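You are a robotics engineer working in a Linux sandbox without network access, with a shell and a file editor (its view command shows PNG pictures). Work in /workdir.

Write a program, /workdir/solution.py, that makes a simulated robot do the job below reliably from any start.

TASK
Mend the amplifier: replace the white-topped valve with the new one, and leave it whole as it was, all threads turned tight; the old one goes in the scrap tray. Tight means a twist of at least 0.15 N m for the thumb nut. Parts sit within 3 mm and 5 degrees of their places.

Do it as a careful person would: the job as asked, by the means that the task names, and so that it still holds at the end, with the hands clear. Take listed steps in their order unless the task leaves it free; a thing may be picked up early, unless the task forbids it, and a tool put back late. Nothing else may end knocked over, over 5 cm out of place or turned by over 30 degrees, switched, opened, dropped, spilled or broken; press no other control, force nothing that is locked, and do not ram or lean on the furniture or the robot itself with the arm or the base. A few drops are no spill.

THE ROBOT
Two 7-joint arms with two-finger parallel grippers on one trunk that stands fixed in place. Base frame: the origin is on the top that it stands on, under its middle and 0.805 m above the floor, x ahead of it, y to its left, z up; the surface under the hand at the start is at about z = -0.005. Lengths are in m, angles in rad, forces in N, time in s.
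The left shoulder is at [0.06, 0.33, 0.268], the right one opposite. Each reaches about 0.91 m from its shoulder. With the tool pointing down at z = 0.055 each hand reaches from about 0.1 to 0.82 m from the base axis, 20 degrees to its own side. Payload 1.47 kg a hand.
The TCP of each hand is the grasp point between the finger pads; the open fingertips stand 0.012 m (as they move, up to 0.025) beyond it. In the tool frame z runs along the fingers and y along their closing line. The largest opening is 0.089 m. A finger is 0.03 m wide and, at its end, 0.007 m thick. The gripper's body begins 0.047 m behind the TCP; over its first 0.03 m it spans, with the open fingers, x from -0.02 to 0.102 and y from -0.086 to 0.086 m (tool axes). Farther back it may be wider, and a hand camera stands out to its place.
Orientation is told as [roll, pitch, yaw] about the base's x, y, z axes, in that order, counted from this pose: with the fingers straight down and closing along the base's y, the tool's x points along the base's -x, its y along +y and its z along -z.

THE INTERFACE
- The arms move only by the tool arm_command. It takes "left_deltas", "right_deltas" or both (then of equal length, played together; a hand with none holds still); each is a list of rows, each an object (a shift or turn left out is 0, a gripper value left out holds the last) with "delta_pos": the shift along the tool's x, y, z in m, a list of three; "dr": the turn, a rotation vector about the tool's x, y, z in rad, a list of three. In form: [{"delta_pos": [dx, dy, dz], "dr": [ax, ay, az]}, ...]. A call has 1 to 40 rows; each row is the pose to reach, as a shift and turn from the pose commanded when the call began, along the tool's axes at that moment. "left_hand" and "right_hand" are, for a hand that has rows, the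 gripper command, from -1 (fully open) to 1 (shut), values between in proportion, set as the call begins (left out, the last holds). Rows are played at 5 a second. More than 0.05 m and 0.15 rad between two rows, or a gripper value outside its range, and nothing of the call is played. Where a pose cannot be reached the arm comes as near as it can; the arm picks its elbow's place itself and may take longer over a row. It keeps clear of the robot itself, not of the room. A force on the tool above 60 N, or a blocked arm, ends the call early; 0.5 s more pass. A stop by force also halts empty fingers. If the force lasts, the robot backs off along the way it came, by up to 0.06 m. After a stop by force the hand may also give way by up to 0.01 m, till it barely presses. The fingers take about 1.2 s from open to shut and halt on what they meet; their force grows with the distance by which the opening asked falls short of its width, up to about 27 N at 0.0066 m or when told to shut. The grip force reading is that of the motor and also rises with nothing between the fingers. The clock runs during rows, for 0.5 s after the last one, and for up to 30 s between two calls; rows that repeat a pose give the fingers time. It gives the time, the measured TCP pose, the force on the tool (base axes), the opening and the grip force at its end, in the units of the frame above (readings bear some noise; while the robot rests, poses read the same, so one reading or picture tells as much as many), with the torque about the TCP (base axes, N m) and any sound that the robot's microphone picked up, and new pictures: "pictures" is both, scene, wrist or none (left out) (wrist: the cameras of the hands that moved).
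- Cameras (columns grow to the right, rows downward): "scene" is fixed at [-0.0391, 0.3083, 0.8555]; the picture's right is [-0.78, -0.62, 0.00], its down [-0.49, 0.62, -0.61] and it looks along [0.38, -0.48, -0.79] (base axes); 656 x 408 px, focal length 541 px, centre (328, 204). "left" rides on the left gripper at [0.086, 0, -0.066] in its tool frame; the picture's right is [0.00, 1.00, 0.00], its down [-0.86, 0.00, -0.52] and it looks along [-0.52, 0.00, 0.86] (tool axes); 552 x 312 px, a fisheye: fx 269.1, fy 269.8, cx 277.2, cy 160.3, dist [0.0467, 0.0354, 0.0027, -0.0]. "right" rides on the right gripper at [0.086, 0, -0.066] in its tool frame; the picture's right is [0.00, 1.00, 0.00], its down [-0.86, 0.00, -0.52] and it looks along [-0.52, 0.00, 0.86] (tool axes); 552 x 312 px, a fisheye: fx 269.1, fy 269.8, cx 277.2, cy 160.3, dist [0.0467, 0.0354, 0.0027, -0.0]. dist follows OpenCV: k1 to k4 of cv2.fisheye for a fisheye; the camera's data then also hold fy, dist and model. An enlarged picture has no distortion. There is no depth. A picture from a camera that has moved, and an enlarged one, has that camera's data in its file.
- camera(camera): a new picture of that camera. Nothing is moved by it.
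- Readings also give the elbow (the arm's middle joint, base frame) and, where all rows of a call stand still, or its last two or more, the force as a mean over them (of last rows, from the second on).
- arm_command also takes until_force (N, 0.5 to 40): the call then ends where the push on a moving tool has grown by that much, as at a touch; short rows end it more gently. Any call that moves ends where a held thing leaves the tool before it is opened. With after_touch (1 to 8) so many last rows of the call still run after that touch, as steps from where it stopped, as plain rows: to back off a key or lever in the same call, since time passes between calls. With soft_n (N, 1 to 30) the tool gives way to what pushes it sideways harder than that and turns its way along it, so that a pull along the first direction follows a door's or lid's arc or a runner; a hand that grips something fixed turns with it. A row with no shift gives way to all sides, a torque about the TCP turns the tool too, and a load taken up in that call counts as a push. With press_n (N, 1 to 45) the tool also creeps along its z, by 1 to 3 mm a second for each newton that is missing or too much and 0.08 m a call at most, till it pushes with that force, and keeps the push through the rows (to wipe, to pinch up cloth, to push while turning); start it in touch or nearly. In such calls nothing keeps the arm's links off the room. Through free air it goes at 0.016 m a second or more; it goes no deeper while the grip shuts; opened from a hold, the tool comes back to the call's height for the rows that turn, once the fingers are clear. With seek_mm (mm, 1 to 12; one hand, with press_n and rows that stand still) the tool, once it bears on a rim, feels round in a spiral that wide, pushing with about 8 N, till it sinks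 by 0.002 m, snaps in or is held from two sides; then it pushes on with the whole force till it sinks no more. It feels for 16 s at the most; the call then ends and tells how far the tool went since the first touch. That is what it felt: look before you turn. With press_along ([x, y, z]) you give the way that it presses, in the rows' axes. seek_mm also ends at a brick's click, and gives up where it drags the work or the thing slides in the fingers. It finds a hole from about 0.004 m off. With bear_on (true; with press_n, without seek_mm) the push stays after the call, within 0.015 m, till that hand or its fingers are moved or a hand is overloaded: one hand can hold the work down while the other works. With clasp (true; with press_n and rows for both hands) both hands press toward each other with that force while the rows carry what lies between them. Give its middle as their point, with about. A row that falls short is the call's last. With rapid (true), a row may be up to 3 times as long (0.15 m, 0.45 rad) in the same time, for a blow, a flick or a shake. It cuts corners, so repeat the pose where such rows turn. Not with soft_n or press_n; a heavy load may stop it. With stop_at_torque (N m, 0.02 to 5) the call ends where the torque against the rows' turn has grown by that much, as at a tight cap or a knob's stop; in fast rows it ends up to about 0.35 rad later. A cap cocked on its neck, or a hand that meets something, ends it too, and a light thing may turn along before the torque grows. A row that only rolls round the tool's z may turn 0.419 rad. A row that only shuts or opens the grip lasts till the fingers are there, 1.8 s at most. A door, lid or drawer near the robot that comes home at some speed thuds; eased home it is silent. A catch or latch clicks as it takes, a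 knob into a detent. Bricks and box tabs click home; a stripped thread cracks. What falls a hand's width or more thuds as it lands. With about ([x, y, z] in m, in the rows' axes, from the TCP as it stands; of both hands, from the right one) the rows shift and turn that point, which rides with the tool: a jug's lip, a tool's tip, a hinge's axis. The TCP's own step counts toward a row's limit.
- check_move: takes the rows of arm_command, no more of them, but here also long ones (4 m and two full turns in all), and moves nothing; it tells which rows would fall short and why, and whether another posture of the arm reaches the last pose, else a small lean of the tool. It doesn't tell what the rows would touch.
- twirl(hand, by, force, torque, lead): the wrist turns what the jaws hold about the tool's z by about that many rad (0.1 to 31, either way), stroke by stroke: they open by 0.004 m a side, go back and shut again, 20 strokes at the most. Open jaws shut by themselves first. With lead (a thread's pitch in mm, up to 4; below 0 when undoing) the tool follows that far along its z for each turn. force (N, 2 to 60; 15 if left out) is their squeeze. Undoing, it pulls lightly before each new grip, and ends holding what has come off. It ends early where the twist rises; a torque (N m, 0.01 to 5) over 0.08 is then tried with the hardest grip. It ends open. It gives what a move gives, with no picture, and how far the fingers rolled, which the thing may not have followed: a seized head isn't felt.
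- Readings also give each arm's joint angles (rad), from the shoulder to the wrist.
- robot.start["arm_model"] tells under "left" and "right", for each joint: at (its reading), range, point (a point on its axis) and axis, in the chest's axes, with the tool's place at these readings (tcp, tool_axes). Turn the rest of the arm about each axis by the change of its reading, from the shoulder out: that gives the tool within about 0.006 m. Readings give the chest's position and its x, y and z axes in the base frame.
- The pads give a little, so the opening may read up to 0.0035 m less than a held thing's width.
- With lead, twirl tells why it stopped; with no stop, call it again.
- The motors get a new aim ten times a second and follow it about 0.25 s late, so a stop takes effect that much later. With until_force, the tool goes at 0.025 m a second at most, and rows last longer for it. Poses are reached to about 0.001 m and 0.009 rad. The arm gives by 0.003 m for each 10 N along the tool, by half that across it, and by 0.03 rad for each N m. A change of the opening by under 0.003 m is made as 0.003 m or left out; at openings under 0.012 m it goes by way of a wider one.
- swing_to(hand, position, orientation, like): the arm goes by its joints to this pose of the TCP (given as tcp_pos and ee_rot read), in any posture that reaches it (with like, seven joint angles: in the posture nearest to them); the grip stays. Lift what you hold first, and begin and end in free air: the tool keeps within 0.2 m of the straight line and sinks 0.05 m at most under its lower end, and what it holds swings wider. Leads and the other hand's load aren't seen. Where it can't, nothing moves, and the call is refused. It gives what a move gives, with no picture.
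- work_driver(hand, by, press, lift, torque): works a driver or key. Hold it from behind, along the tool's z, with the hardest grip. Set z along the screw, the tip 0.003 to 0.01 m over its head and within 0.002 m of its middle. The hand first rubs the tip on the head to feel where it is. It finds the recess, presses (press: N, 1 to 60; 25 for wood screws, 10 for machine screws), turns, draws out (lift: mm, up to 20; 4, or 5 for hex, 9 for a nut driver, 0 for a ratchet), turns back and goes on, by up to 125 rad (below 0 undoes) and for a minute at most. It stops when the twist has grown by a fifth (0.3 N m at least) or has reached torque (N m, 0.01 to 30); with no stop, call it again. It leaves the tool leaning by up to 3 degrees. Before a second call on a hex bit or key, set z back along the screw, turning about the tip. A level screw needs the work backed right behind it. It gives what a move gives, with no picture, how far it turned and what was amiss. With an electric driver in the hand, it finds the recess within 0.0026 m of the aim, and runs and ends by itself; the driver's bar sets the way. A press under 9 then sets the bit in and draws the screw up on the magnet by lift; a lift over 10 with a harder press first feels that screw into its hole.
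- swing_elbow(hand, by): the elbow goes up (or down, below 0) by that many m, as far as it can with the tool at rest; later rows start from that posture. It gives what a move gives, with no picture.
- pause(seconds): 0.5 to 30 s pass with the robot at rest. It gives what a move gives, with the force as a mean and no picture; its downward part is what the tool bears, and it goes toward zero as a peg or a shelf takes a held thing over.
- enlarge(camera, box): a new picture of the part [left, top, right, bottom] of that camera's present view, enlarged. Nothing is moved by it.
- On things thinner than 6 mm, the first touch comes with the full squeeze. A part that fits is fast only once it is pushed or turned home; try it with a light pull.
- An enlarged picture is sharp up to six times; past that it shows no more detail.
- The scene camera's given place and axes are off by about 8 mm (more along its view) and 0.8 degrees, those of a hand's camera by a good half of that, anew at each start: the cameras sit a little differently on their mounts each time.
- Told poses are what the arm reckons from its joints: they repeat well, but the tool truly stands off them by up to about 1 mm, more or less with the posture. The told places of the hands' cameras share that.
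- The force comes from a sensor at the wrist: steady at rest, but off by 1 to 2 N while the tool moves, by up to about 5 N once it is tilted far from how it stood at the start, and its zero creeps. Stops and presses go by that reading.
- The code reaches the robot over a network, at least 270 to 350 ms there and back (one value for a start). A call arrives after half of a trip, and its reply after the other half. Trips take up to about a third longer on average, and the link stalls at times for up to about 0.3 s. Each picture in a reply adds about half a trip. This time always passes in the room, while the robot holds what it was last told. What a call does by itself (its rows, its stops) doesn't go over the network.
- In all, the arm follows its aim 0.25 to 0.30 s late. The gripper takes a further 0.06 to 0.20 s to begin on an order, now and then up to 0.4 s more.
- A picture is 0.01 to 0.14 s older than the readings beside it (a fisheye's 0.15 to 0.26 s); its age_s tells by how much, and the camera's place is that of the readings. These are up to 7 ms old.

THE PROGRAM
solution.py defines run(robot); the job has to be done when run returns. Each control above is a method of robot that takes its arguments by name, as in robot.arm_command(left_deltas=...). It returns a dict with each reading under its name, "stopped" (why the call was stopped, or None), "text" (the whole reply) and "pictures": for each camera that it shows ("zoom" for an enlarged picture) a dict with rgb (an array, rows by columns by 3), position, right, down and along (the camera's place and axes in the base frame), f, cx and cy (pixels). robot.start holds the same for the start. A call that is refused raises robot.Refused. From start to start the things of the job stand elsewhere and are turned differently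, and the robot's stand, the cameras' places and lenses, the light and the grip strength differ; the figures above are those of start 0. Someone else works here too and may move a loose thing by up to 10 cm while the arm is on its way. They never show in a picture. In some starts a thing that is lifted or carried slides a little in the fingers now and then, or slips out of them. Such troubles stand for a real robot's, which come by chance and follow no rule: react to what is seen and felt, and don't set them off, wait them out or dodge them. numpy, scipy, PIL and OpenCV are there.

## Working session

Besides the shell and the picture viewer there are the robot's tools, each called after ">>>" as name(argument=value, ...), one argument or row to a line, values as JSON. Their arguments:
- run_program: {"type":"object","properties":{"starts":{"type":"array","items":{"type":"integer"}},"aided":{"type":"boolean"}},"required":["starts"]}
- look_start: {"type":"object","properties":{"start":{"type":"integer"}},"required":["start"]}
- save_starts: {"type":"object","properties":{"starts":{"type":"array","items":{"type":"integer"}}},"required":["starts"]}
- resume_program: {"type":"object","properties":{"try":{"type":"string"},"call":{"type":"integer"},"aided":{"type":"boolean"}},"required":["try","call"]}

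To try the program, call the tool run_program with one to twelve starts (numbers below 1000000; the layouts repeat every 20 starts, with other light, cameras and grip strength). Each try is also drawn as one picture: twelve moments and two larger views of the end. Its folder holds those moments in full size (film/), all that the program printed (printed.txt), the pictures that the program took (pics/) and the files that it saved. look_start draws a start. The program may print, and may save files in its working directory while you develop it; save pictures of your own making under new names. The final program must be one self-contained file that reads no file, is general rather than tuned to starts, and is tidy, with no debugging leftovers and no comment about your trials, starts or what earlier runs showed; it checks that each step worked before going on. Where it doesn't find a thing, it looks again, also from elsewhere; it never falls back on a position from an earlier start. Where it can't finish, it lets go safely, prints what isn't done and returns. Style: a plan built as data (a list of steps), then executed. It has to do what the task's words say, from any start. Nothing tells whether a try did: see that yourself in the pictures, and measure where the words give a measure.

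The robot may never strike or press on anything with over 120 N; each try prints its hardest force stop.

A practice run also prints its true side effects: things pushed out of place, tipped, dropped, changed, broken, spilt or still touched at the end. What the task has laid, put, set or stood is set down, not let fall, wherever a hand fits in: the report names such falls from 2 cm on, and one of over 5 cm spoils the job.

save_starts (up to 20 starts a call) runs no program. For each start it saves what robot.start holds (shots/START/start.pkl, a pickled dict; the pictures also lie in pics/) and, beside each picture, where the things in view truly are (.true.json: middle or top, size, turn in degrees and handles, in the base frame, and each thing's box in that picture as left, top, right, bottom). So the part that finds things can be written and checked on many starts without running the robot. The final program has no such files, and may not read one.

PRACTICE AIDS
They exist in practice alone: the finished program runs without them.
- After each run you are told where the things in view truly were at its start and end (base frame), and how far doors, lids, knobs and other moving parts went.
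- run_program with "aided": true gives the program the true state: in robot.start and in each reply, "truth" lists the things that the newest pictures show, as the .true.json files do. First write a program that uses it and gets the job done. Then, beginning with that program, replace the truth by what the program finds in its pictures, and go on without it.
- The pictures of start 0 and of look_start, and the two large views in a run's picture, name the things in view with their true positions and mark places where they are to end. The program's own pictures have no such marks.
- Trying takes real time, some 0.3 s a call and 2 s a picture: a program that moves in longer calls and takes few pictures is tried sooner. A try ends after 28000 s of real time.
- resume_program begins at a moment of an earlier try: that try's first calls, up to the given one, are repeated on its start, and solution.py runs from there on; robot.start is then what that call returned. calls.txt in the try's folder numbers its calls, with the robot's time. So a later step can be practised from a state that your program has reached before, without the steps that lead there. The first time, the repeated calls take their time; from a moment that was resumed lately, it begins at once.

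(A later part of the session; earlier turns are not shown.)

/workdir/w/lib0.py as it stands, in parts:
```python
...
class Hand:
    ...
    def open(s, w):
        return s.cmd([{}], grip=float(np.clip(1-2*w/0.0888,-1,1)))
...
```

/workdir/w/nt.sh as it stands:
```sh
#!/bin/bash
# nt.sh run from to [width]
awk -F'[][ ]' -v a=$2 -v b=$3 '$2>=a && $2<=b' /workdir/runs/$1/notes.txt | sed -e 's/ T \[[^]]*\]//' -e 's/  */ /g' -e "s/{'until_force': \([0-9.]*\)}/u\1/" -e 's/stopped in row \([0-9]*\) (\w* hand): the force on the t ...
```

>>> run_program(
  starts=[165,168,169,172,173,176,178,181,187,190],
  aided=true,
)

```text
start 165: the program ran to its end; ended at 472 s after 200 calls; force stops 0; side effects: none; picture: runs/025_start165/film.png
truly, at the start (base frame, m): valve cage middle [0.307, 0.136, 0.088], turned -96.0 degrees; preamp valve middle [0.312, 0.18, 0.072], turned -96.0 degrees; mains valve middle [0.302, 0.092, 0.076], turned -96.0 degrees; new valve middle [0.213, -0.06, 0.01], turned 27.0 degrees; thumb nut middle [0.316, 0.218, 0.14], turned -96.0 degrees; thumb nut middle [0.298, 0.054, 0.14], turned -96.0 degrees; white-topped valve middle [0.307, 0.136, 0.079], turned -96.0 degrees; scrap tray top [0.226, -0.143, 0.004], turned 169.0 degrees; fret rubber middle [0.513, -0.212, 0.483], turned -115.0 degrees; guitar slide middle [0.584, 0.228, 0.501], turned -97.0 degrees; fret file middle [0.543, 0.026, 0.478], turned -107.0 degrees; punch stand middle [0.597, -0.232, 0.497], turned 94.0 degrees; guitar slide middle [0.59, 0.286, 0.501], turned -94.0 degrees; centre punch middle [0.599, -0.252, 0.544], turned 94.0 degrees; guitar slide middle [0.644, 0.222, 0.501], turned -97.0 degrees; guitar slide middle [0.649, 0.28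, 0.501], turned -96.0 degrees
truly, at the end (base frame, m): valve cage middle [0.307, 0.136, 0.088], turned -96.0 degrees; preamp valve middle [0.311, 0.18, 0.072], turned -96.0 degrees; mains valve middle [0.302, 0.092, 0.076], turned -96.0 degrees; new valve middle [0.215, -0.059, 0.01], turned 27.0 degrees; thumb nut middle [0.422, 0.385, 0.006], turned -139.0 degrees; thumb nut middle [0.406, 0.271, 0.006], turned -147.0 degrees; white-topped valve middle [0.307, 0.136, 0.079], turned -96.0 degrees; scrap tray top [0.226, -0.143, 0.004], turned 169.0 degrees; guitar slide middle [0.584, 0.228, 0.501], turned -97.0 degrees; fret file middle [0.543, 0.026, 0.478], turned -107.0 degrees; amplifier middle [0.337, 0.133, 0.072], turned -96.0 degrees; amplifier board middle [0.291, 0.128, 0.005], turned -96.0 degrees; bench tuner switch middle [0.542, 0.388, 0.035], turned to -0.0 degrees (shut 0.0, open 50.0)
truly, parts that move: bench tuner switch turns from 0 (shut) to 50 (open) degrees: -0 at the start, -0 to -0 on the way, -0 at the end; battery tester test button slides from 0 (shut) to 4 (open) mm: -0 at the start, -0 to -0 on the way, -0 at the end; height gauge switch turns from 0 (shut) to 50 (open) degrees: -0 at the start, -0 to -0 on the way, -0 at the end
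Setback while trying to undo the right nut: test drop
Setback while trying to undo the right nut: the right nut is not where it was
Setback while trying to undo the right nut: the right nut is not where it was
Setback while trying to undo the right nut: the right nut is not where it was
Setback while trying to undo the right nut: the right nut is not where it was
Not done: undo the right nut; take the cage off; take the bar off; find the white-topped valve; put the old valve in the scrap tray; lay the new valve ready; plug the new valve in; put the bar on; put the cage on; set the right nut on; tighten the right nut; set the left nut on; tighten the left nut; see that the old valve is still in the tray; take the hands clear
calls 200 clock 471.6 wall 567 cpu 4

start 168: the program ran to its end; ended at 563 s after 370 calls; force stops 0; side effects: none; picture: runs/025_start168/film.png
truly, at the start (base frame, m): valve cage middle [0.318, 0.103, 0.09], turned -83.0 degrees; preamp valve middle [0.313, 0.147, 0.074], turned -83.0 degrees; new valve middle [0.222, -0.003, 0.012], turned 47.0 degrees; thumb nut middle [0.308, 0.185, 0.143], turned -8.0 degrees; thumb nut middle [0.327, 0.022, 0.142], turned -83.0 degrees; white-topped valve middle [0.318, 0.103, 0.081], turned -83.0 degrees; scrap tray top [0.368, -0.198, 0.005], turned -83.0 degrees; fret file middle [0.571, 0.109, 0.48], turned -78.0 degrees; guitar slide middle [0.568, 0.255, 0.502], turned -84.0 degrees; fret rubber middle [0.604, -0.131, 0.487], turned -77.0 degrees; guitar slide middle [0.628, 0.261, 0.502], turned -84.0 degrees; guitar slide middle [0.619, 0.319, 0.502], turned -83.0 degrees; rosewood fingerboard blank middle [0.659, 0.073, 0.478], turned -83.0 degrees; scrap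 tray middle [0.368, -0.198, 0.014], turned -83.0 degrees; amplifier leaflet middle [0.595, 0.04, 0.136], turned -80.0 degrees; amplifier middle [0.347, 0.107, 0.074], turned -83.0 degrees
truly, at the end (base frame, m): valve cage middle [0.318, 0.103, 0.09], turned -83.0 degrees; preamp valve middle [0.313, 0.147, 0.074], turned -83.0 degrees; new valve middle [0.224, -0.001, 0.012], turned 47.0 degrees; thumb nut middle [0.375, 0.371, 0.008], turned 175.0 degrees; thumb nut middle [0.294, 0.256, 0.008], turned -99.0 degrees; white-topped valve middle [0.318, 0.103, 0.081], turned -83.0 degrees; scrap tray top [0.368, -0.198, 0.005], turned -83.0 degrees; guitar slide middle [0.551, 0.374, 0.502], turned -80.0 degrees; guitar slide middle [0.546, 0.432, 0.502], turned -85.0 degrees; amplifier middle [0.347, 0.107, 0.074], turned -83.0 degrees; guitar slide middle [0.538, 0.492, 0.502], turned -84.0 degrees; amplifier board middle [0.304, 0.092, 0.007], turned -83.0 degrees; bench tuner switch middle [0.491, 0.401, 0.037], turned to -0.0 degrees (shut 0.0, open 50.0); amplifier leaflet middle [0.595, 0.04, 0.136], turned -80.0 degrees
truly, parts that move: bench tuner switch turns from 0 (shut) to 50 (open) degrees: -0 at the start, -0 to -0 on the way, -0 at the end; battery tester test button slides from 0 (shut) to 4 (open) mm: -0 at the start, -0 to -0 on the way, -0 at the end; cloths drawer slides from 0 (shut) to 336 (open) mm: 0 at the start, 0 to 0 on the way, 0 at the end; height gauge switch turns from 0 (shut) to 50 (open) degrees: -0 at the start, -0 to -0 on the way, -0 at the end; strings drawer slides from 0 (shut) to 336 (open) mm: 0 at the start, 0 to 0 on the way, 0 at the end; height gauge slider slides from 0 (shut) to 58 (open) mm: 0 at the start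, 0 to 0 on the way, 0 at the end
Setback while trying to undo the right nut: test drop
Setback while trying to undo the right nut: the right nut is not to be seen
Setback while trying to undo the right nut: the right nut is not to be seen
Setback while trying to undo the right nut: the right nut is not to be seen
Setback while trying to undo the right nut: the right nut is not to be seen
Not done: undo the right nut; take the cage off; take the bar off; find the white-topped valve; put the old valve in the scrap tray; lay the new valve ready; plug the new valve in; put the bar on; put the cage on; set the right nut on; tighten the right nut; set the left nut on; tighten the left nut; see that the old valve is still in the tray; take the hands clear
calls 370 clock 562.4 wall 686 cpu 15

start 169: the program ran to its end; ended at 1360 s after 637 calls; force stops 0; side effects: none; picture: runs/025_start169/film.png
truly, at the start (base frame, m): valve cage middle [0.323, 0.083, 0.096], turned -88.0 degrees; new valve middle [0.25, -0.111, 0.018], turned -13.0 degrees; thumb nut middle [0.32, 0.165, 0.149], turned 77.0 degrees; thumb nut middle [0.327, 0.001, 0.148], turned -88.0 degrees; scrap tray top [0.315, -0.211, 0.012], turned 95.0 degrees; fret rubber middle [0.596, -0.187, 0.494], turned -90.0 degrees; guitar slide middle [0.584, 0.216, 0.509], turned -88.0 degrees; guitar slide middle [0.581, 0.273, 0.509], turned -85.0 degrees; amplifier middle [0.353, 0.085, 0.08], turned -88.0 degrees; amplifier leaflet middle [0.566, 0.001, 0.142], turned -94.0 degrees; amplifier board middle [0.309, 0.073, 0.013], turned -88.0 degrees; scrap tray middle [0.315, -0.211, 0.02], turned 95.0 degrees
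truly, at the end (base frame, m): valve cage middle [0.323, 0.083, 0.096], turned -87.0 degrees; preamp valve middle [0.322, 0.127, 0.08], turned -88.0 degrees; mains valve middle [0.325, 0.039, 0.084], turned -88.0 degrees; new valve middle [0.323, 0.083, 0.087], turned -148.0 degrees; thumb nut middle [0.32, 0.165, 0.148], turned 20.0 degrees; thumb nut middle [0.327, 0.002, 0.148], turned -127.0 degrees; white-topped valve middle [0.318, -0.213, 0.022], turned 70.0 degrees; scrap tray top [0.315, -0.211, 0.012], turned 95.0 degrees; amplifier middle [0.354, 0.085, 0.08], turned -88.0 degrees; amplifier board middle [0.309, 0.073, 0.013], turned -88.0 degrees; bench tuner switch middle [0.519, 0.367, 0.043], turned to -0.0 degrees (shut 0.0, open 50.0); felt polishing block middle [0.277, -0.359, 0.017], turned -88.0 degrees; amplifier leaflet middle [0.566, 0.001, 0.142], turned -94.0 degrees
truly, parts that move: bench tuner switch turns from 0 (shut) to 50 (open) degrees: -0 at the start, -0 to -0 on the way, -0 at the end; battery tester test button slides from 0 (shut) to 4 (open) mm: -0 at the start, -0 to -0 on the way, -0 at the end; height gauge switch turns from 0 (shut) to 50 (open) degrees: -0 at the start, -0 to -0 on the way, -0 at the end; height gauge slider slides from 0 (shut) to 58 (open) mm: 0 at the start, 0 to 0 on the way, 0 at the end
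Setback while trying to take the bar off: test drop
Setback while trying to set the left nut on: test drop
The amplifier is mended and the old valve is in the scrap tray.
calls 637 clock 1359.5 wall 1751 cpu 45

start 172: the program ran to its end; ended at 1638 s after 759 calls; force stops 0; side effects: none; picture: runs/025_start172/film.png
truly, at the start (base frame, m): valve cage middle [0.333, 0.122, 0.094], turned -96.0 degrees; new valve middle [0.249, 0.052, 0.016], turned -47.0 degrees; thumb nut middle [0.342, 0.203, 0.146], turned -96.0 degrees; thumb nut middle [0.324, 0.04, 0.146], turned -96.0 degrees; scrap tray top [0.315, -0.183, 0.01], turned -96.0 degrees; guitar slide middle [0.617, 0.27, 0.507], turned -94.0 degrees; guitar slide middle [0.622, 0.333, 0.507], turned -93.0 degrees; amplifier middle [0.363, 0.118, 0.078], turned -96.0 degrees; amplifier board middle [0.317, 0.113, 0.011], turned -96.0 degrees; amplifier leaflet middle [0.58, -0.014, 0.14], turned -91.0 degrees; guitar slide middle [0.688, 0.384, 0.507], turned -93.0 degrees; bench tuner switch middle [0.569, 0.372, 0.042], turned to -0.0 degrees (shut 0.0, open 50.0); scrap tray middle [0.315, -0.183, 0.018], turned -96.0 degrees
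truly, at the end (base frame, m): valve cage middle [0.334, 0.122, 0.094], turned -96.0 degrees; thumb nut middle [0.342, 0.203, 0.146], turned 165.0 degrees; thumb nut middle [0.324, 0.04, 0.146], turned 63.0 degrees; white-topped valve middle [0.316, -0.184, 0.02], turned -80.0 degrees; scrap tray top [0.315, -0.183, 0.01], turned -96.0 degrees; amplifier middle [0.363, 0.118, 0.078], turned -96.0 degrees; amplifier board middle [0.317, 0.113, 0.011], turned -96.0 degrees; bench tuner switch middle [0.569, 0.372, 0.042], turned to -0.0 degrees (shut 0.0, open 50.0)
truly, parts that move: bench tuner switch turns from 0 (shut) to 50 (open) degrees: -0 at the start, -0 to -0 on the way, -0 at the end; battery tester test button slides from 0 (shut) to 4 (open) mm: -0 at the start, -0 to -0 on the way, -0 at the end; height gauge switch turns from 0 (shut) to 50 (open) degrees: -0 at the start, -0 to -0 on the way, -0 at the end; height gauge slider slides from 0 (shut) to 58 (open) mm: 0 at the start, 0 to 0 on the way, 0 at the end
Setback while trying to take the bar off: test drop
Setback while trying to put the old valve in the scrap tray: the left arm could not reach
Setback while trying to put the old valve in the scrap tray: the old valve is not where it was
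Setback while trying to set the left nut on: test drop
Setback while trying to set the left nut on: the fingers met something
The amplifier is mended and the old valve is in the scrap tray.
calls 759 clock 1637.9 wall 2070 cpu 54

start 173: the program ran to its end; ended at 467 s after 243 calls; force stops 0; side effects: none; picture: runs/025_start173/film.png
truly, at the start (base frame, m): valve cage middle [0.288, 0.131, 0.093], turned -97.0 degrees; new valve middle [0.266, -0.042, 0.015], turned 43.0 degrees; thumb nut middle [0.298, 0.213, 0.145], turned -97.0 degrees; thumb nut middle [0.279, 0.05, 0.146], turned 16.0 degrees; scrap tray top [0.239, -0.147, 0.009], turned -142.0 degrees; punch stand middle [0.565, -0.251, 0.502], turned 76.0 degrees; amplifier leaflet middle [0.532, -0.041, 0.139], turned -100.0 degrees; scrap tray middle [0.239, -0.147, 0.017], turned -142.0 degrees; amplifier middle [0.318, 0.128, 0.077], turned -97.0 degrees; open wax tin middle [0.331, -0.317, 0.006], turned -97.0 degrees; amplifier board middle [0.272, 0.123, 0.01], turned -97.0 degrees; polishing cloth middle [0.5, -0.324, -0.001], its own corners [[0.45, -0.259, -0.004], [0.447, -0.265, -0.002], [0.45, -0.266, 0.0], [0.458, -0.262, 0.001]], 28% lying open; felt polishing block middle [0.173, -0.298, 0.014], turned -97.0 degrees
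truly, at the end (base frame, m): valve cage middle [0.288, 0.132, 0.093], turned -97.0 degrees; new valve middle [0.268, -0.04, 0.015], turned 43.0 degrees; thumb nut middle [0.408, 0.38, 0.011], turned -133.0 degrees; thumb nut middle [0.409, 0.253, 0.015], turned -114.0 degrees; scrap tray top [0.239, -0.146, 0.009], turned -142.0 degrees; amplifier middle [0.318, 0.128, 0.077], turned -97.0 degrees; amplifier board middle [0.272, 0.124, 0.01], turned -97.0 degrees; bench tuner switch middle [0.526, 0.381, 0.04], turned to -0.0 degrees (shut 0.0, open 50.0)
truly, parts that move: bench tuner switch turns from 0 (shut) to 50 (open) degrees: -0 at the start, -0 to -0 on the way, -0 at the end; battery tester test button slides from 0 (shut) to 4 (open) mm: -0 at the start, -0 to -0 on the way, -0 at the end; cloths drawer slides from 0 (shut) to 336 (open) mm: 26.2 at the start, 26.2 to 26.2 on the way, 26.2 at the end; height gauge switch turns from 0 (shut) to 50 (open) degrees: -0 at the start, -0 to -0 on the way, -0 at the end; height gauge slider slides from 0 (shut) to 58 (open) mm: 0 at the start, 0 to 0 on the way, 0 at the end
Setback while trying to undo the right nut: test drop
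Setback while trying to undo the right nut: the right nut is not to be seen
Setback while trying to undo the right nut: the right nut is not to be seen
Setback while trying to undo the right nut: the right nut is not to be seen
Setback while trying to undo the right nut: the right nut is not to be seen
Not done: undo the right nut; take the cage off; take the bar off; find the white-topped valve; put the old valve in the scrap tray; lay the new valve ready; plug the new valve in; put the bar on; put the cage on; set the right nut on; tighten the right nut; set the left nut on; tighten the left nut; see that the old valve is still in the tray; take the hands clear
calls 243 clock 466.8 wall 578 cpu 8

start 176: the program ran to its end; ended at 327 s after 179 calls; force stops 0; side effects: none; picture: runs/025_start176/film.png
truly, at the start (base frame, m): valve cage middle [0.317, 0.074, 0.092], turned -86.0 degrees; new valve middle [0.193, 0.008, 0.014], turned -21.0 degrees; thumb nut middle [0.312, 0.156, 0.144], turned -86.0 degrees; thumb nut middle [0.322, -0.008, 0.145], turned -95.0 degrees; scrap tray top [0.341, -0.196, 0.007], turned 146.0 degrees; amplifier middle [0.347, 0.076, 0.076], turned -86.0 degrees; amplifier leaflet middle [0.583, 0.004, 0.138], turned -90.0 degrees; amplifier board middle [0.303, 0.063, 0.009], turned -86.0 degrees; scrap tray middle [0.341, -0.196, 0.016], turned 146.0 degrees; bench tuner switch middle [0.507, 0.362, 0.039], turned to -0.0 degrees (shut 0.0, open 50.0)
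truly, at the end (base frame, m): valve cage middle [0.317, 0.074, 0.092], turned -86.0 degrees; new valve middle [0.195, 0.007, 0.014], turned -21.0 degrees; thumb nut middle [0.39, 0.321, 0.01], turned 72.0 degrees; thumb nut middle [0.322, -0.007, 0.145], turned -95.0 degrees; scrap tray top [0.341, -0.196, 0.007], turned 146.0 degrees; amplifier middle [0.347, 0.076, 0.076], turned -86.0 degrees; bench tuner switch middle [0.507, 0.362, 0.039], turned to -0.0 degrees (shut 0.0, open 50.0); amplifier board middle [0.303, 0.063, 0.009], turned -86.0 degrees; felt polishing block middle [0.279, -0.369, 0.012], turned -86.0 degrees
truly, parts that move: bench tuner switch turns from 0 (shut) to 50 (open) degrees: -0 at the start, -0 to -0 on the way, -0 at the end; battery tester test button slides from 0 (shut) to 4 (open) mm: -0 at the start, -0 to -0 on the way, -0 at the end; height gauge switch turns from 0 (shut) to 50 (open) degrees: -0 at the start, -0 to -0 on the way, -0 at the end
Setback while trying to undo the left nut: test drop
Setback while trying to undo the left nut: the left nut is not where it was
Setback while trying to undo the left nut: the left nut is not where it was
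Setback while trying to undo the left nut: the left nut is not where it was
Setback while trying to undo the left nut: the left nut is not where it was
Not done: undo the left nut; undo the right nut; take the cage off; take the bar off; find the white-topped valve; put the old valve in the scrap tray; lay the new valve ready; plug the new valve in; put the bar on; put the cage on; set the right nut on; tighten the right nut; set the left nut on; tighten the left nut; see that the old valve is still in the tray; take the hands clear
calls 179 clock 327.1 wall 403 cpu 5

start 178: the program ran to its end; ended at 541 s after 322 calls; force stops 0; side effects: none; picture: runs/025_start178/film.png
truly, at the start (base frame, m): valve cage middle [0.304, 0.093, 0.093], turned -90.0 degrees; preamp valve middle [0.304, 0.136, 0.077], turned -90.0 degrees; mains valve middle [0.304, 0.048, 0.081], turned -90.0 degrees; new valve middle [0.203, 0.064, 0.015], turned -28.0 degrees; thumb nut middle [0.305, 0.174, 0.145], turned 87.0 degrees; thumb nut middle [0.304, 0.01, 0.145], turned -90.0 degrees; white-topped valve middle [0.304, 0.092, 0.084], turned -90.0 degrees; scrap tray top [0.324, -0.185, 0.009], turned -34.0 degrees; fret file middle [0.538, 0.002, 0.483], turned -91.0 degrees; fret rubber middle [0.553, -0.229, 0.488], turned -89.0 degrees; punch stand middle [0.647, -0.281, 0.502], turned 89.0 degrees; guitar slide middle [0.571, 0.212, 0.506], turned -91.0 degrees; guitar slide middle [0.631, 0.212, 0.506], turned -91.0 degrees; guitar slide middle [0.63, 0.27, 0.506], turned -90.0 degrees; amplifier middle [0.334, 0.092, 0.077], turned -90.0 degrees; amplifier leaflet middle [0.558, -0.004, 0.139], turned -102.0 degrees
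truly, at the end (base frame, m): valve cage middle [0.304, 0.093, 0.093], turned -90.0 degrees; preamp valve middle [0.304, 0.137, 0.077], turned -90.0 degrees; mains valve middle [0.304, 0.049, 0.081], turned -90.0 degrees; new valve middle [0.205, 0.063, 0.015], turned -28.0 degrees; thumb nut middle [0.395, 0.352, 0.011], turned 163.0 degrees; white-topped valve middle [0.304, 0.093, 0.084], turned -90.0 degrees; scrap tray top [0.324, -0.184, 0.009], turned -34.0 degrees; fret file middle [0.538, 0.002, 0.483], turned -91.0 degrees; amplifier middle [0.334, 0.093, 0.077], turned -90.0 degrees; amplifier board middle [0.289, 0.083, 0.01], turned -90.0 degrees; bench tuner switch middle [0.513, 0.367, 0.04], turned to -0.0 degrees (shut 0.0, open 50.0); felt polishing block middle [0.238, -0.347, 0.014], turned -90.0 degrees; amplifier leaflet middle [0.558, -0.004, 0.139], turned -102.0 degrees
truly, parts that move: bench tuner switch turns from 0 (shut) to 50 (open) degrees: -0 at the start, -0 to -0 on the way, -0 at the end; battery tester test button slides from 0 (shut) to 4 (open) mm: -0 at the start, -0 to -0 on the way, -0 at the end; height gauge switch turns from 0 (shut) to 50 (open) degrees: -0 at the start, -0 to -0 on the way, -0 at the end; strings drawer slides from 0 (shut) to 336 (open) mm: 0 at the start, 0 to 0 on the way, 0 at the end; height gauge slider slides from 0 (shut) to 58 (open) mm: 0 at the start, 0 to 0 on the way, 0 at the end
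Setback while trying to undo the right nut: test drop
Setback while trying to undo the right nut: the right nut is not to be seen
Setback while trying to undo the right nut: the right nut is not to be seen
Setback while trying to undo the right nut: the right nut is not to be seen
Setback while trying to undo the right nut: the right nut is not to be seen
Not done: undo the right nut; take the cage off; take the bar off; find the white-topped valve; put the old valve in the scrap tray; lay the new valve ready; plug the new valve in; put the bar on; put the cage on; set the right nut on; tighten the right nut; set the left nut on; tighten the left nut; see that the old valve is still in the tray; take the hands clear
calls 322 clock 540.6 wall 668 cpu 12

start 181: the program ran to its end; ended at 430 s after 200 calls; force stops 0; side effects: none; picture: runs/025_start181/film.png
truly, at the start (base frame, m): valve cage middle [0.335, 0.024, 0.093], turned -96.0 degrees; preamp valve middle [0.34, 0.068, 0.077], turned -96.0 degrees; mains valve middle [0.33, -0.02, 0.081], turned -96.0 degrees; new valve middle [0.298, -0.14, 0.015], turned 52.0 degrees; thumb nut middle [0.344, 0.105, 0.145], turned -96.0 degrees; thumb nut middle [0.326, -0.058, 0.145], turned -96.0 degrees; white-topped valve middle [0.335, 0.024, 0.084], turned -96.0 degrees; scrap tray top [0.316, -0.281, 0.008], turned -96.0 degrees; guitar slide middle [0.624, 0.234, 0.505], turned -94.0 degrees; amplifier middle [0.365, 0.02, 0.077], turned -96.0 degrees; guitar slide middle [0.69, 0.286, 0.505], turned -93.0 degrees; amplifier leaflet middle [0.55, -0.135, 0.139], turned -103.0 degrees; amplifier board middle [0.319, 0.016, 0.01], turned -96.0 degrees; scrap tray middle [0.316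, -0.281, 0.017], turned -96.0 degrees; bench tuner switch middle [0.572, 0.274, 0.04], turned to -0.0 degrees (shut 0.0, open 50.0)
truly, at the end (base frame, m): valve cage middle [0.334, 0.023, 0.093], turned -96.0 degrees; preamp valve middle [0.339, 0.068, 0.077], turned -96.0 degrees; mains valve middle [0.33, -0.02, 0.081], turned -96.0 degrees; new valve middle [0.298, -0.14, 0.015], turned 52.0 degrees; thumb nut middle [0.453, 0.27, 0.011], turned -122.0 degrees; thumb nut middle [0.404, 0.135, 0.054], turned -114.0 degrees; white-topped valve middle [0.335, 0.024, 0.084], turned -96.0 degrees; scrap tray top [0.316, -0.281, 0.008], turned -96.0 degrees; amplifier middle [0.364, 0.021, 0.077], turned -96.0 degrees; felt polishing block middle [0.221, -0.406, 0.013], turned -96.0 degrees; bench tuner switch middle [0.572, 0.274, 0.04], turned to -0.0 degrees (shut 0.0, open 50.0); amplifier board middle [0.319, 0.016, 0.01], turned -96.0 degrees; open wax tin middle [0.38, -0.424, 0.005], turned -96.0 degrees
truly, parts that move: bench tuner switch turns from 0 (shut) to 50 (open) degrees: -0 at the start, -0 to -0 on the way, -0 at the end; battery tester test button slides from 0 (shut) to 4 (open) mm: -0 at the start, -0 to -0 on the way, -0 at the end; height gauge switch turns from 0 (shut) to 50 (open) degrees: -0 at the start, -0 to -0 on the way, -0 at the end
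Setback while trying to undo the right nut: test drop
Setback while trying to undo the right nut: something stood in the way
Setback while trying to undo the right nut: the right nut is not where it was
Setback while trying to undo the right nut: the right nut is not where it was
Setback while trying to undo the right nut: the right nut is not where it was
Not done: undo the right nut; take the cage off; take the bar off; find the white-topped valve; put the old valve in the scrap tray; lay the new valve ready; plug the new valve in; put the bar on; put the cage on; set the right nut on; tighten the right nut; set the left nut on; tighten the left nut; see that the old valve is still in the tray; take the hands clear
calls 200 clock 429.9 wall 557 cpu 4

start 187: the program ran to its end; ended at 634 s after 296 calls; force stops 1, the hardest at 96 N; side effects: none; picture: runs/025_start187/film.png
truly, at the start (base frame, m): valve cage middle [0.323, 0.1, 0.093], turned -85.0 degrees; new valve middle [0.379, -0.086, 0.015], turned 50.0 degrees; thumb nut middle [0.316, 0.182, 0.146], turned 163.0 degrees; thumb nut middle [0.33, 0.018, 0.147], turned -146.0 degrees; scrap tray top [0.214, -0.071, 0.009], turned 164.0 degrees; fret rubber middle [0.591, -0.203, 0.491], turned -89.0 degrees; fret file middle [0.594, 0.039, 0.483], turned -92.0 degrees; guitar slide middle [0.637, 0.249, 0.506], turned -86.0 degrees; punch stand middle [0.673, -0.197, 0.502], turned 101.0 degrees; amplifier middle [0.353, 0.103, 0.077], turned -85.0 degrees; amplifier leaflet middle [0.585, 0.009, 0.139], turned -92.0 degrees; amplifier board middle [0.309, 0.089, 0.01], turned -85.0 degrees; scrap tray middle [0.214, -0.071, 0.017], turned 164.0 degrees; bench tuner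 switch middle [0.505, 0.392, 0.04], turned to -0.0 degrees (shut 0.0, open 50.0)
truly, at the end (base frame, m): valve cage middle [0.265, 0.668, 0.041], turned 5.0 degrees; preamp valve middle [0.319, 0.144, 0.077], turned -85.0 degrees; mains valve middle [0.326, 0.057, 0.081], turned -85.0 degrees; new valve middle [0.38, -0.084, 0.015], turned 50.0 degrees; thumb nut middle [0.389, 0.368, 0.011], turned 44.0 degrees; thumb nut middle [0.394, 0.327, 0.011], turned 153.0 degrees; white-topped valve middle [0.212, -0.066, 0.019], turned 28.0 degrees; scrap tray top [0.214, -0.071, 0.009], turned 164.0 degrees; amplifier middle [0.353, 0.103, 0.077], turned -85.0 degrees; fret file middle [0.594, 0.039, 0.483], turned -92.0 degrees; amplifier board middle [0.309, 0.089, 0.01], turned -85.0 degrees; bench tuner switch middle [0.505, 0.392, 0.04], turned to -0.0 degrees (shut 0.0, open 50.0); felt polishing block middle [0.296, -0.344, 0.014], turned -85.0 degrees
truly, parts that move: bench tuner switch turns from 0 (shut) to 50 (open) degrees: -0 at the start, -0 to -0 on the way, -0 at the end; battery tester test button slides from 0 (shut) to 4 (open) mm: -0 at the start, -0 to -0 on the way, -0 at the end; cloths drawer slides from 0 (shut) to 336 (open) mm: 26.6 at the start, 26.6 to 26.6 on the way, 26.6 at the end; strings drawer slides from 0 (shut) to 336 (open) mm: 0 at the start, 0 to 0 on the way, 0 at the end; height gauge switch turns from 0 (shut) to 50 (open) degrees: -0 at the start, -0 to -0 on the way, -0 at the end; height gauge slider slides from 0 (shut) to 58 (open) mm: 0 at the start, 0 to 0 on the way, 0 at the end
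Setback while trying to undo the left nut: test drop
Setback while trying to lay the new valve ready: the left arm could not reach
Setback while trying to lay the new valve ready: the left arm could not reach
Setback while trying to lay the new valve ready: the left arm could not reach
Setback while trying to lay the new valve ready: the left arm could not reach
Setback while trying to lay the new valve ready: the left arm could not reach
Not done: lay the new valve ready; plug the new valve in; put the bar on; put the cage on; set the right nut on; tighten the right nut; set the left nut on; tighten the left nut; see that the old valve is still in the tray; take the hands clear
calls 296 clock 633.3 wall 777 cpu 22

start 190: the program ran to its end; ended at 37 s after 24 calls; force stops 0; side effects: none; picture: runs/025_start190/film.png
truly, at the start (base frame, m): valve cage middle [0.341, 0.165, 0.092], turned -89.0 degrees; new valve middle [0.253, 0.064, 0.014], turned 84.0 degrees; thumb nut middle [0.339, 0.247, 0.144], turned -89.0 degrees; thumb nut middle [0.342, 0.083, 0.144], turned -89.0 degrees; scrap tray top [0.303, -0.125, 0.007], turned -111.0 degrees; guitar slide middle [0.605, 0.29, 0.504], turned -90.0 degrees; fret file middle [0.58, 0.089, 0.482], turned -96.0 degrees; bench tuner switch middle [0.543, 0.443, 0.039], turned to -0.0 degrees (shut 0.0, open 50.0); rosewood fingerboard blank middle [0.669, 0.123, 0.48], turned -93.0 degrees; amplifier middle [0.371, 0.165, 0.076], turned -89.0 degrees; amplifier board middle [0.326, 0.154, 0.009], turned -89.0 degrees; battery tester test button middle [0.564, 0.59, 0.036], slid to -0.0 (shut 0.0, open 0.004); amplifier leaflet middle [0.607, 0.038, 0.138], turned -89.0 degrees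; scrap tray middle [0.303, -0.125, 0.016], turned -111.0 degrees
truly, at the end (base frame, m): valve cage middle [0.341, 0.165, 0.092], turned -89.0 degrees; new valve middle [0.253, 0.064, 0.014], turned 84.0 degrees; thumb nut middle [0.339, 0.247, 0.144], turned -89.0 degrees; thumb nut middle [0.342, 0.083, 0.144], turned -89.0 degrees; scrap tray top [0.303, -0.125, 0.007], turned -111.0 degrees; fret file middle [0.58, 0.089, 0.482], turned -96.0 degrees; amplifier middle [0.371, 0.165, 0.076], turned -89.0 degrees; rosewood fingerboard blank middle [0.669, 0.123, 0.48], turned -93.0 degrees; bench tuner switch middle [0.543, 0.443, 0.039], turned to -0.0 degrees (shut 0.0, open 50.0); amplifier board middle [0.326, 0.154, 0.009], turned -89.0 degrees; amplifier leaflet middle [0.607, 0.038, 0.138], turned -89.0 degrees
truly, parts that move: bench tuner switch turns from 0 (shut) to 50 (open) degrees: -0 at the start, -0 to -0 on the way, -0 at the end; battery tester test button slides from 0 (shut) to 4 (open) mm: -0 at the start, -0 to -0 on the way, -0 at the end
Setback while trying to find the amplifier and calibrate the camera: the left arm could not reach
Setback while trying to find the amplifier and calibrate the camera: the left arm could not reach
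Setback while trying to find the amplifier and calibrate the camera: the left arm could not reach
Setback while trying to find the amplifier and calibrate the camera: the left arm could not reach
Setback while trying to find the amplifier and calibrate the camera: the left arm could not reach
Setback while trying to take the hands clear: the left arm could not reach
Not done: find the amplifier and calibrate the camera; undo the left nut; undo the right nut; take the cage off; take the bar off; find the white-topped valve; put the old valve in the scrap tray; lay the new valve ready; plug the new valve in; put the bar on; put the cage on; set the right nut on; tighten the right nut; set the left nut on; tighten the left nut; see that the old valve is still in the tray; take the hands clear
calls 24 clock 36.8 wall 27 cpu 0
```

```bash
cd /workdir && w/nt.sh 025_start190 3 7 420; echo; grep -n -B3 -m1 "SETBACK lay the new" runs/025_start187/notes.txt | sed -e 's/ T \[[^]]*\]//' -e 's/  */ /g' | cut -c1-450; grep -h -B1 "force" runs/025_start187/notes.txt | grep -B1 -E "above|exceed|96" | grep -v until_force | sed -e 's/  */ /g' | cut -c1-420 | head -4;  echo; grep -B3 -m1 "SETBACK put the old" runs/025_start172/notes.txt | sed -e 's/ T \[[^]]*\]//' -e 's/  */ /g' | cut -c1-450; python3 - <<'E' | head -40
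import sys,glob,pickle,numpy as np
seen={}
for d in sorted(glob.glob('/workdir/runs/*/log.pkl')):
    s=pickle.load(open(d,'rb'))[0][2]
    if s.get('clock',1)==0: seen[int(d.split('start')[1].split('/')[0])]=s
for k in range(20): seen[k]=pickle.load(open(f'/workdir/shots/{k}/start.pkl','rb'))
for side in ('left','right'):
    a=np.array([np.r_[s[side+'_tcp_pos'],s[side+'_ee_rot'],s[side+'_joint angles']] for s in seen.values()])
    print(len(a),a.min(0).round(2),a.max(0).round(2),sep='\n')
s=seen[190]; print(s['left_tcp_pos'],s['left_joint angles'])
E
```

```text
[3 7.4] . r [ 0.2504 -0.5602 0.3996] e [ 0.4 -0.2 -0.4] [-1. 3. 1.] w 0.0888 F [-0.2 0.2 0.2] q [ 0. -0.7 -0.5 2. -0.4 1.7 -2.4] 
[3 7.4] ===== find the amplifier and calibrate the camera
[4 10.9] . l [0.4129 0.2751 0.3439] e [ 83.2 143.6 -26.8] [ 10. -3. -2703.] w 0.0888 F [-0.3 -0.1 0.1] q [ 2.6 -1.7 -0.4 1.9 -1.2 2.7 -3.1] ["left hand out of reach, approached as far as the arm can: row 13 (row 13: the arm would meet the robot's body; short by 0.006 m and 0.122 rad)"]
[4 10.9] SETBACK find the amplifier and calibrate the camera the left arm could not reach
[6 13.4] . l [0.4128 0.2754 0.3441] e [-0.1 0.3 0.2] [2. 0. 2.] w 0.0888 F [-0.3 -0.1 0. ] q [ 2.6 -1.7 -0.4 1.9 -1.2 2.7 -3.1] 

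284-[258 575.5] see (0.012, 0.012) 1.0 [ 0.42 0.66 -0.47] [-0. -0. -0.] [0.3907 0.3685 0.0185]
285-[259 575.5] see (0.012, 0.012) 1.0 [ 0.58 0.6 -0.61] [ 0. -0. -0.] [0.3955 0.3275 0.0187]
286-[260 579.9] . l [0.2259 0.6454 0.2712] e [ 8.9 -15.1 -3. ] [ -6. 2. -43.] w 0.0887 F [0.1 0.1 0. ] q [-3.1 -0.5 1.5 1.8 -2.6 -1.4 1.7] ['left hand out of reach, approached as far as the arm can: row 9 (row 9: joint 1 at its end (1 is at the shoulder); short by 0.019 m and 0.052 rad)']
287:[260 579.9] SETBACK lay the new valve ready the left arm could not reach
[22 45.2] . l [0.3228 0.0996 0.1648] e [-0. -0.2 0.1] [-2. -2. 0.] w 0.0 F [0.1 0.3 0. ] T [-0.04 0.01 0. ] q [ 0.8 -0.3 -0.1 2.6 -0. 0.9 -0.8] 
--
--
--

[273 607.3] check every row is in reach
[273 607.3] chose -0.4622 [ 0.5666 -1.1146 0.0476 0.591 -0.3491 -0.6046]
[274 616.3] . l [ 0.3157 -0.1437 0.2252] e [ 6.2 34.9 57.8] [ 217. -70. -230.] w 0.0203 F [-0.5 -0.2 0.5] q [ 2.7 1. -1.7 2.2 1. 0.6 -0.3] ["left hand out of reach, approached as far as the arm can: row 22 (row 22: the arm would meet the robot's body; short by 0.012 m and 0.105 rad)"]
[274 616.3] SETBACK put the old valve in the scrap tray the left arm could not reachTraceback (most recent call last):
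  File "<stdin>", line 4, in <module>
KeyError: 2
```

```bash
cd /workdir && python3 - <<'E' | head -70
import sys,glob,pickle,numpy as np
np.set_printoptions(suppress=True,linewidth=200)
seen={}
for d in sorted(glob.glob('/workdir/runs/0[12]*/log.pkl')):
    try: s=pickle.load(open(d,'rb'))[0][2]
    except: continue
    if s.get('clock',1)==0: seen[int(d.split('start')[1].split('/')[0])]=s
for k in range(20): seen[k]=pickle.load(open(f'/workdir/shots/{k}/start.pkl','rb'))
for side in ('left','right'):
    a=np.array([np.r_[s[side+'_tcp_pos'],s[side+'_ee_rot'],s[side+'_joint angles']] for s in seen.values()])
    print(len(a),a.min(0).round(2),a.max(0).round(2),sep='\n')
print(sorted([(round(s['left_tcp_pos'][1],2),k) for k,s in seen.items()])[-8:])
s=seen[190]; print(s['left_tcp_pos'],s['left_joint angles'])
print({k:np.round(v,3).tolist() for k,v in s['arm_model']['left'].items()})
for name,a,b in (('187',150,261),('172',262,275)):
    L=pickle.load(open(f'/workdir/runs/025_start{name}/log.pkl','rb')); last=np.zeros(7)
    for n,k,r in L:
        q=r.get('left_joint angles')
        if r.get('stopped') and 'changed by as' not in r['stopped']: print(r['n'],r['stopped'][:150],k)
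        if q is not None and a<=r['n']<=b and abs(np.array(q)-last).max()>0.35:
            print(name,r['n'],np.round(r['left_tcp_pos'],2),np.round(r['left_ee_rot'],1),np.round(q,1),np.round(r['left_elbow'],2)); last=np.array(q)
E
```

```text
55
[ 0.3   0.08  0.33 -0.   -0.   -0.   -1.18 -0.86 -0.95  1.63 -0.58  1.4  -2.81]
[ 0.45  0.41  0.44  0.    0.    0.    1.62 -0.17  0.75  2.2   0.31  1.9   2.64]
55
[ 0.32 -0.27  0.33 -0.   -0.   -0.    0.32 -0.71 -0.94  1.36 -0.48  1.39 -2.56]
[ 0.46 -0.03  0.44  0.    0.    0.    1.57  0.06  0.27  2.23  0.03  1.76 -2.3 ]
[(0.26, 145), (0.27, 2), (0.27, 4), (0.28, 142), (0.3, 157), (0.3, 162), (0.33, 190), (0.41, 17)]
[0.4463, 0.3335, 0.3343] [1.36, -0.733, -0.953, 2.016, -0.578, 1.597, -2.611]Traceback (most recent call last):
  File "<stdin>", line 14, in <module>
    return _wrapfunc(a, 'round', decimals=decimals, out=out)
    return _wrapit(obj, method, *args, **kwds)
    result = getattr(arr, method)(*args, **kwds)
numpy._core._exceptions._UFuncOutputCastingError: Cannot cast ufunc 'multiply' output from dtype('float64') to dtype('bool') with casting rule 'same_kind'
```

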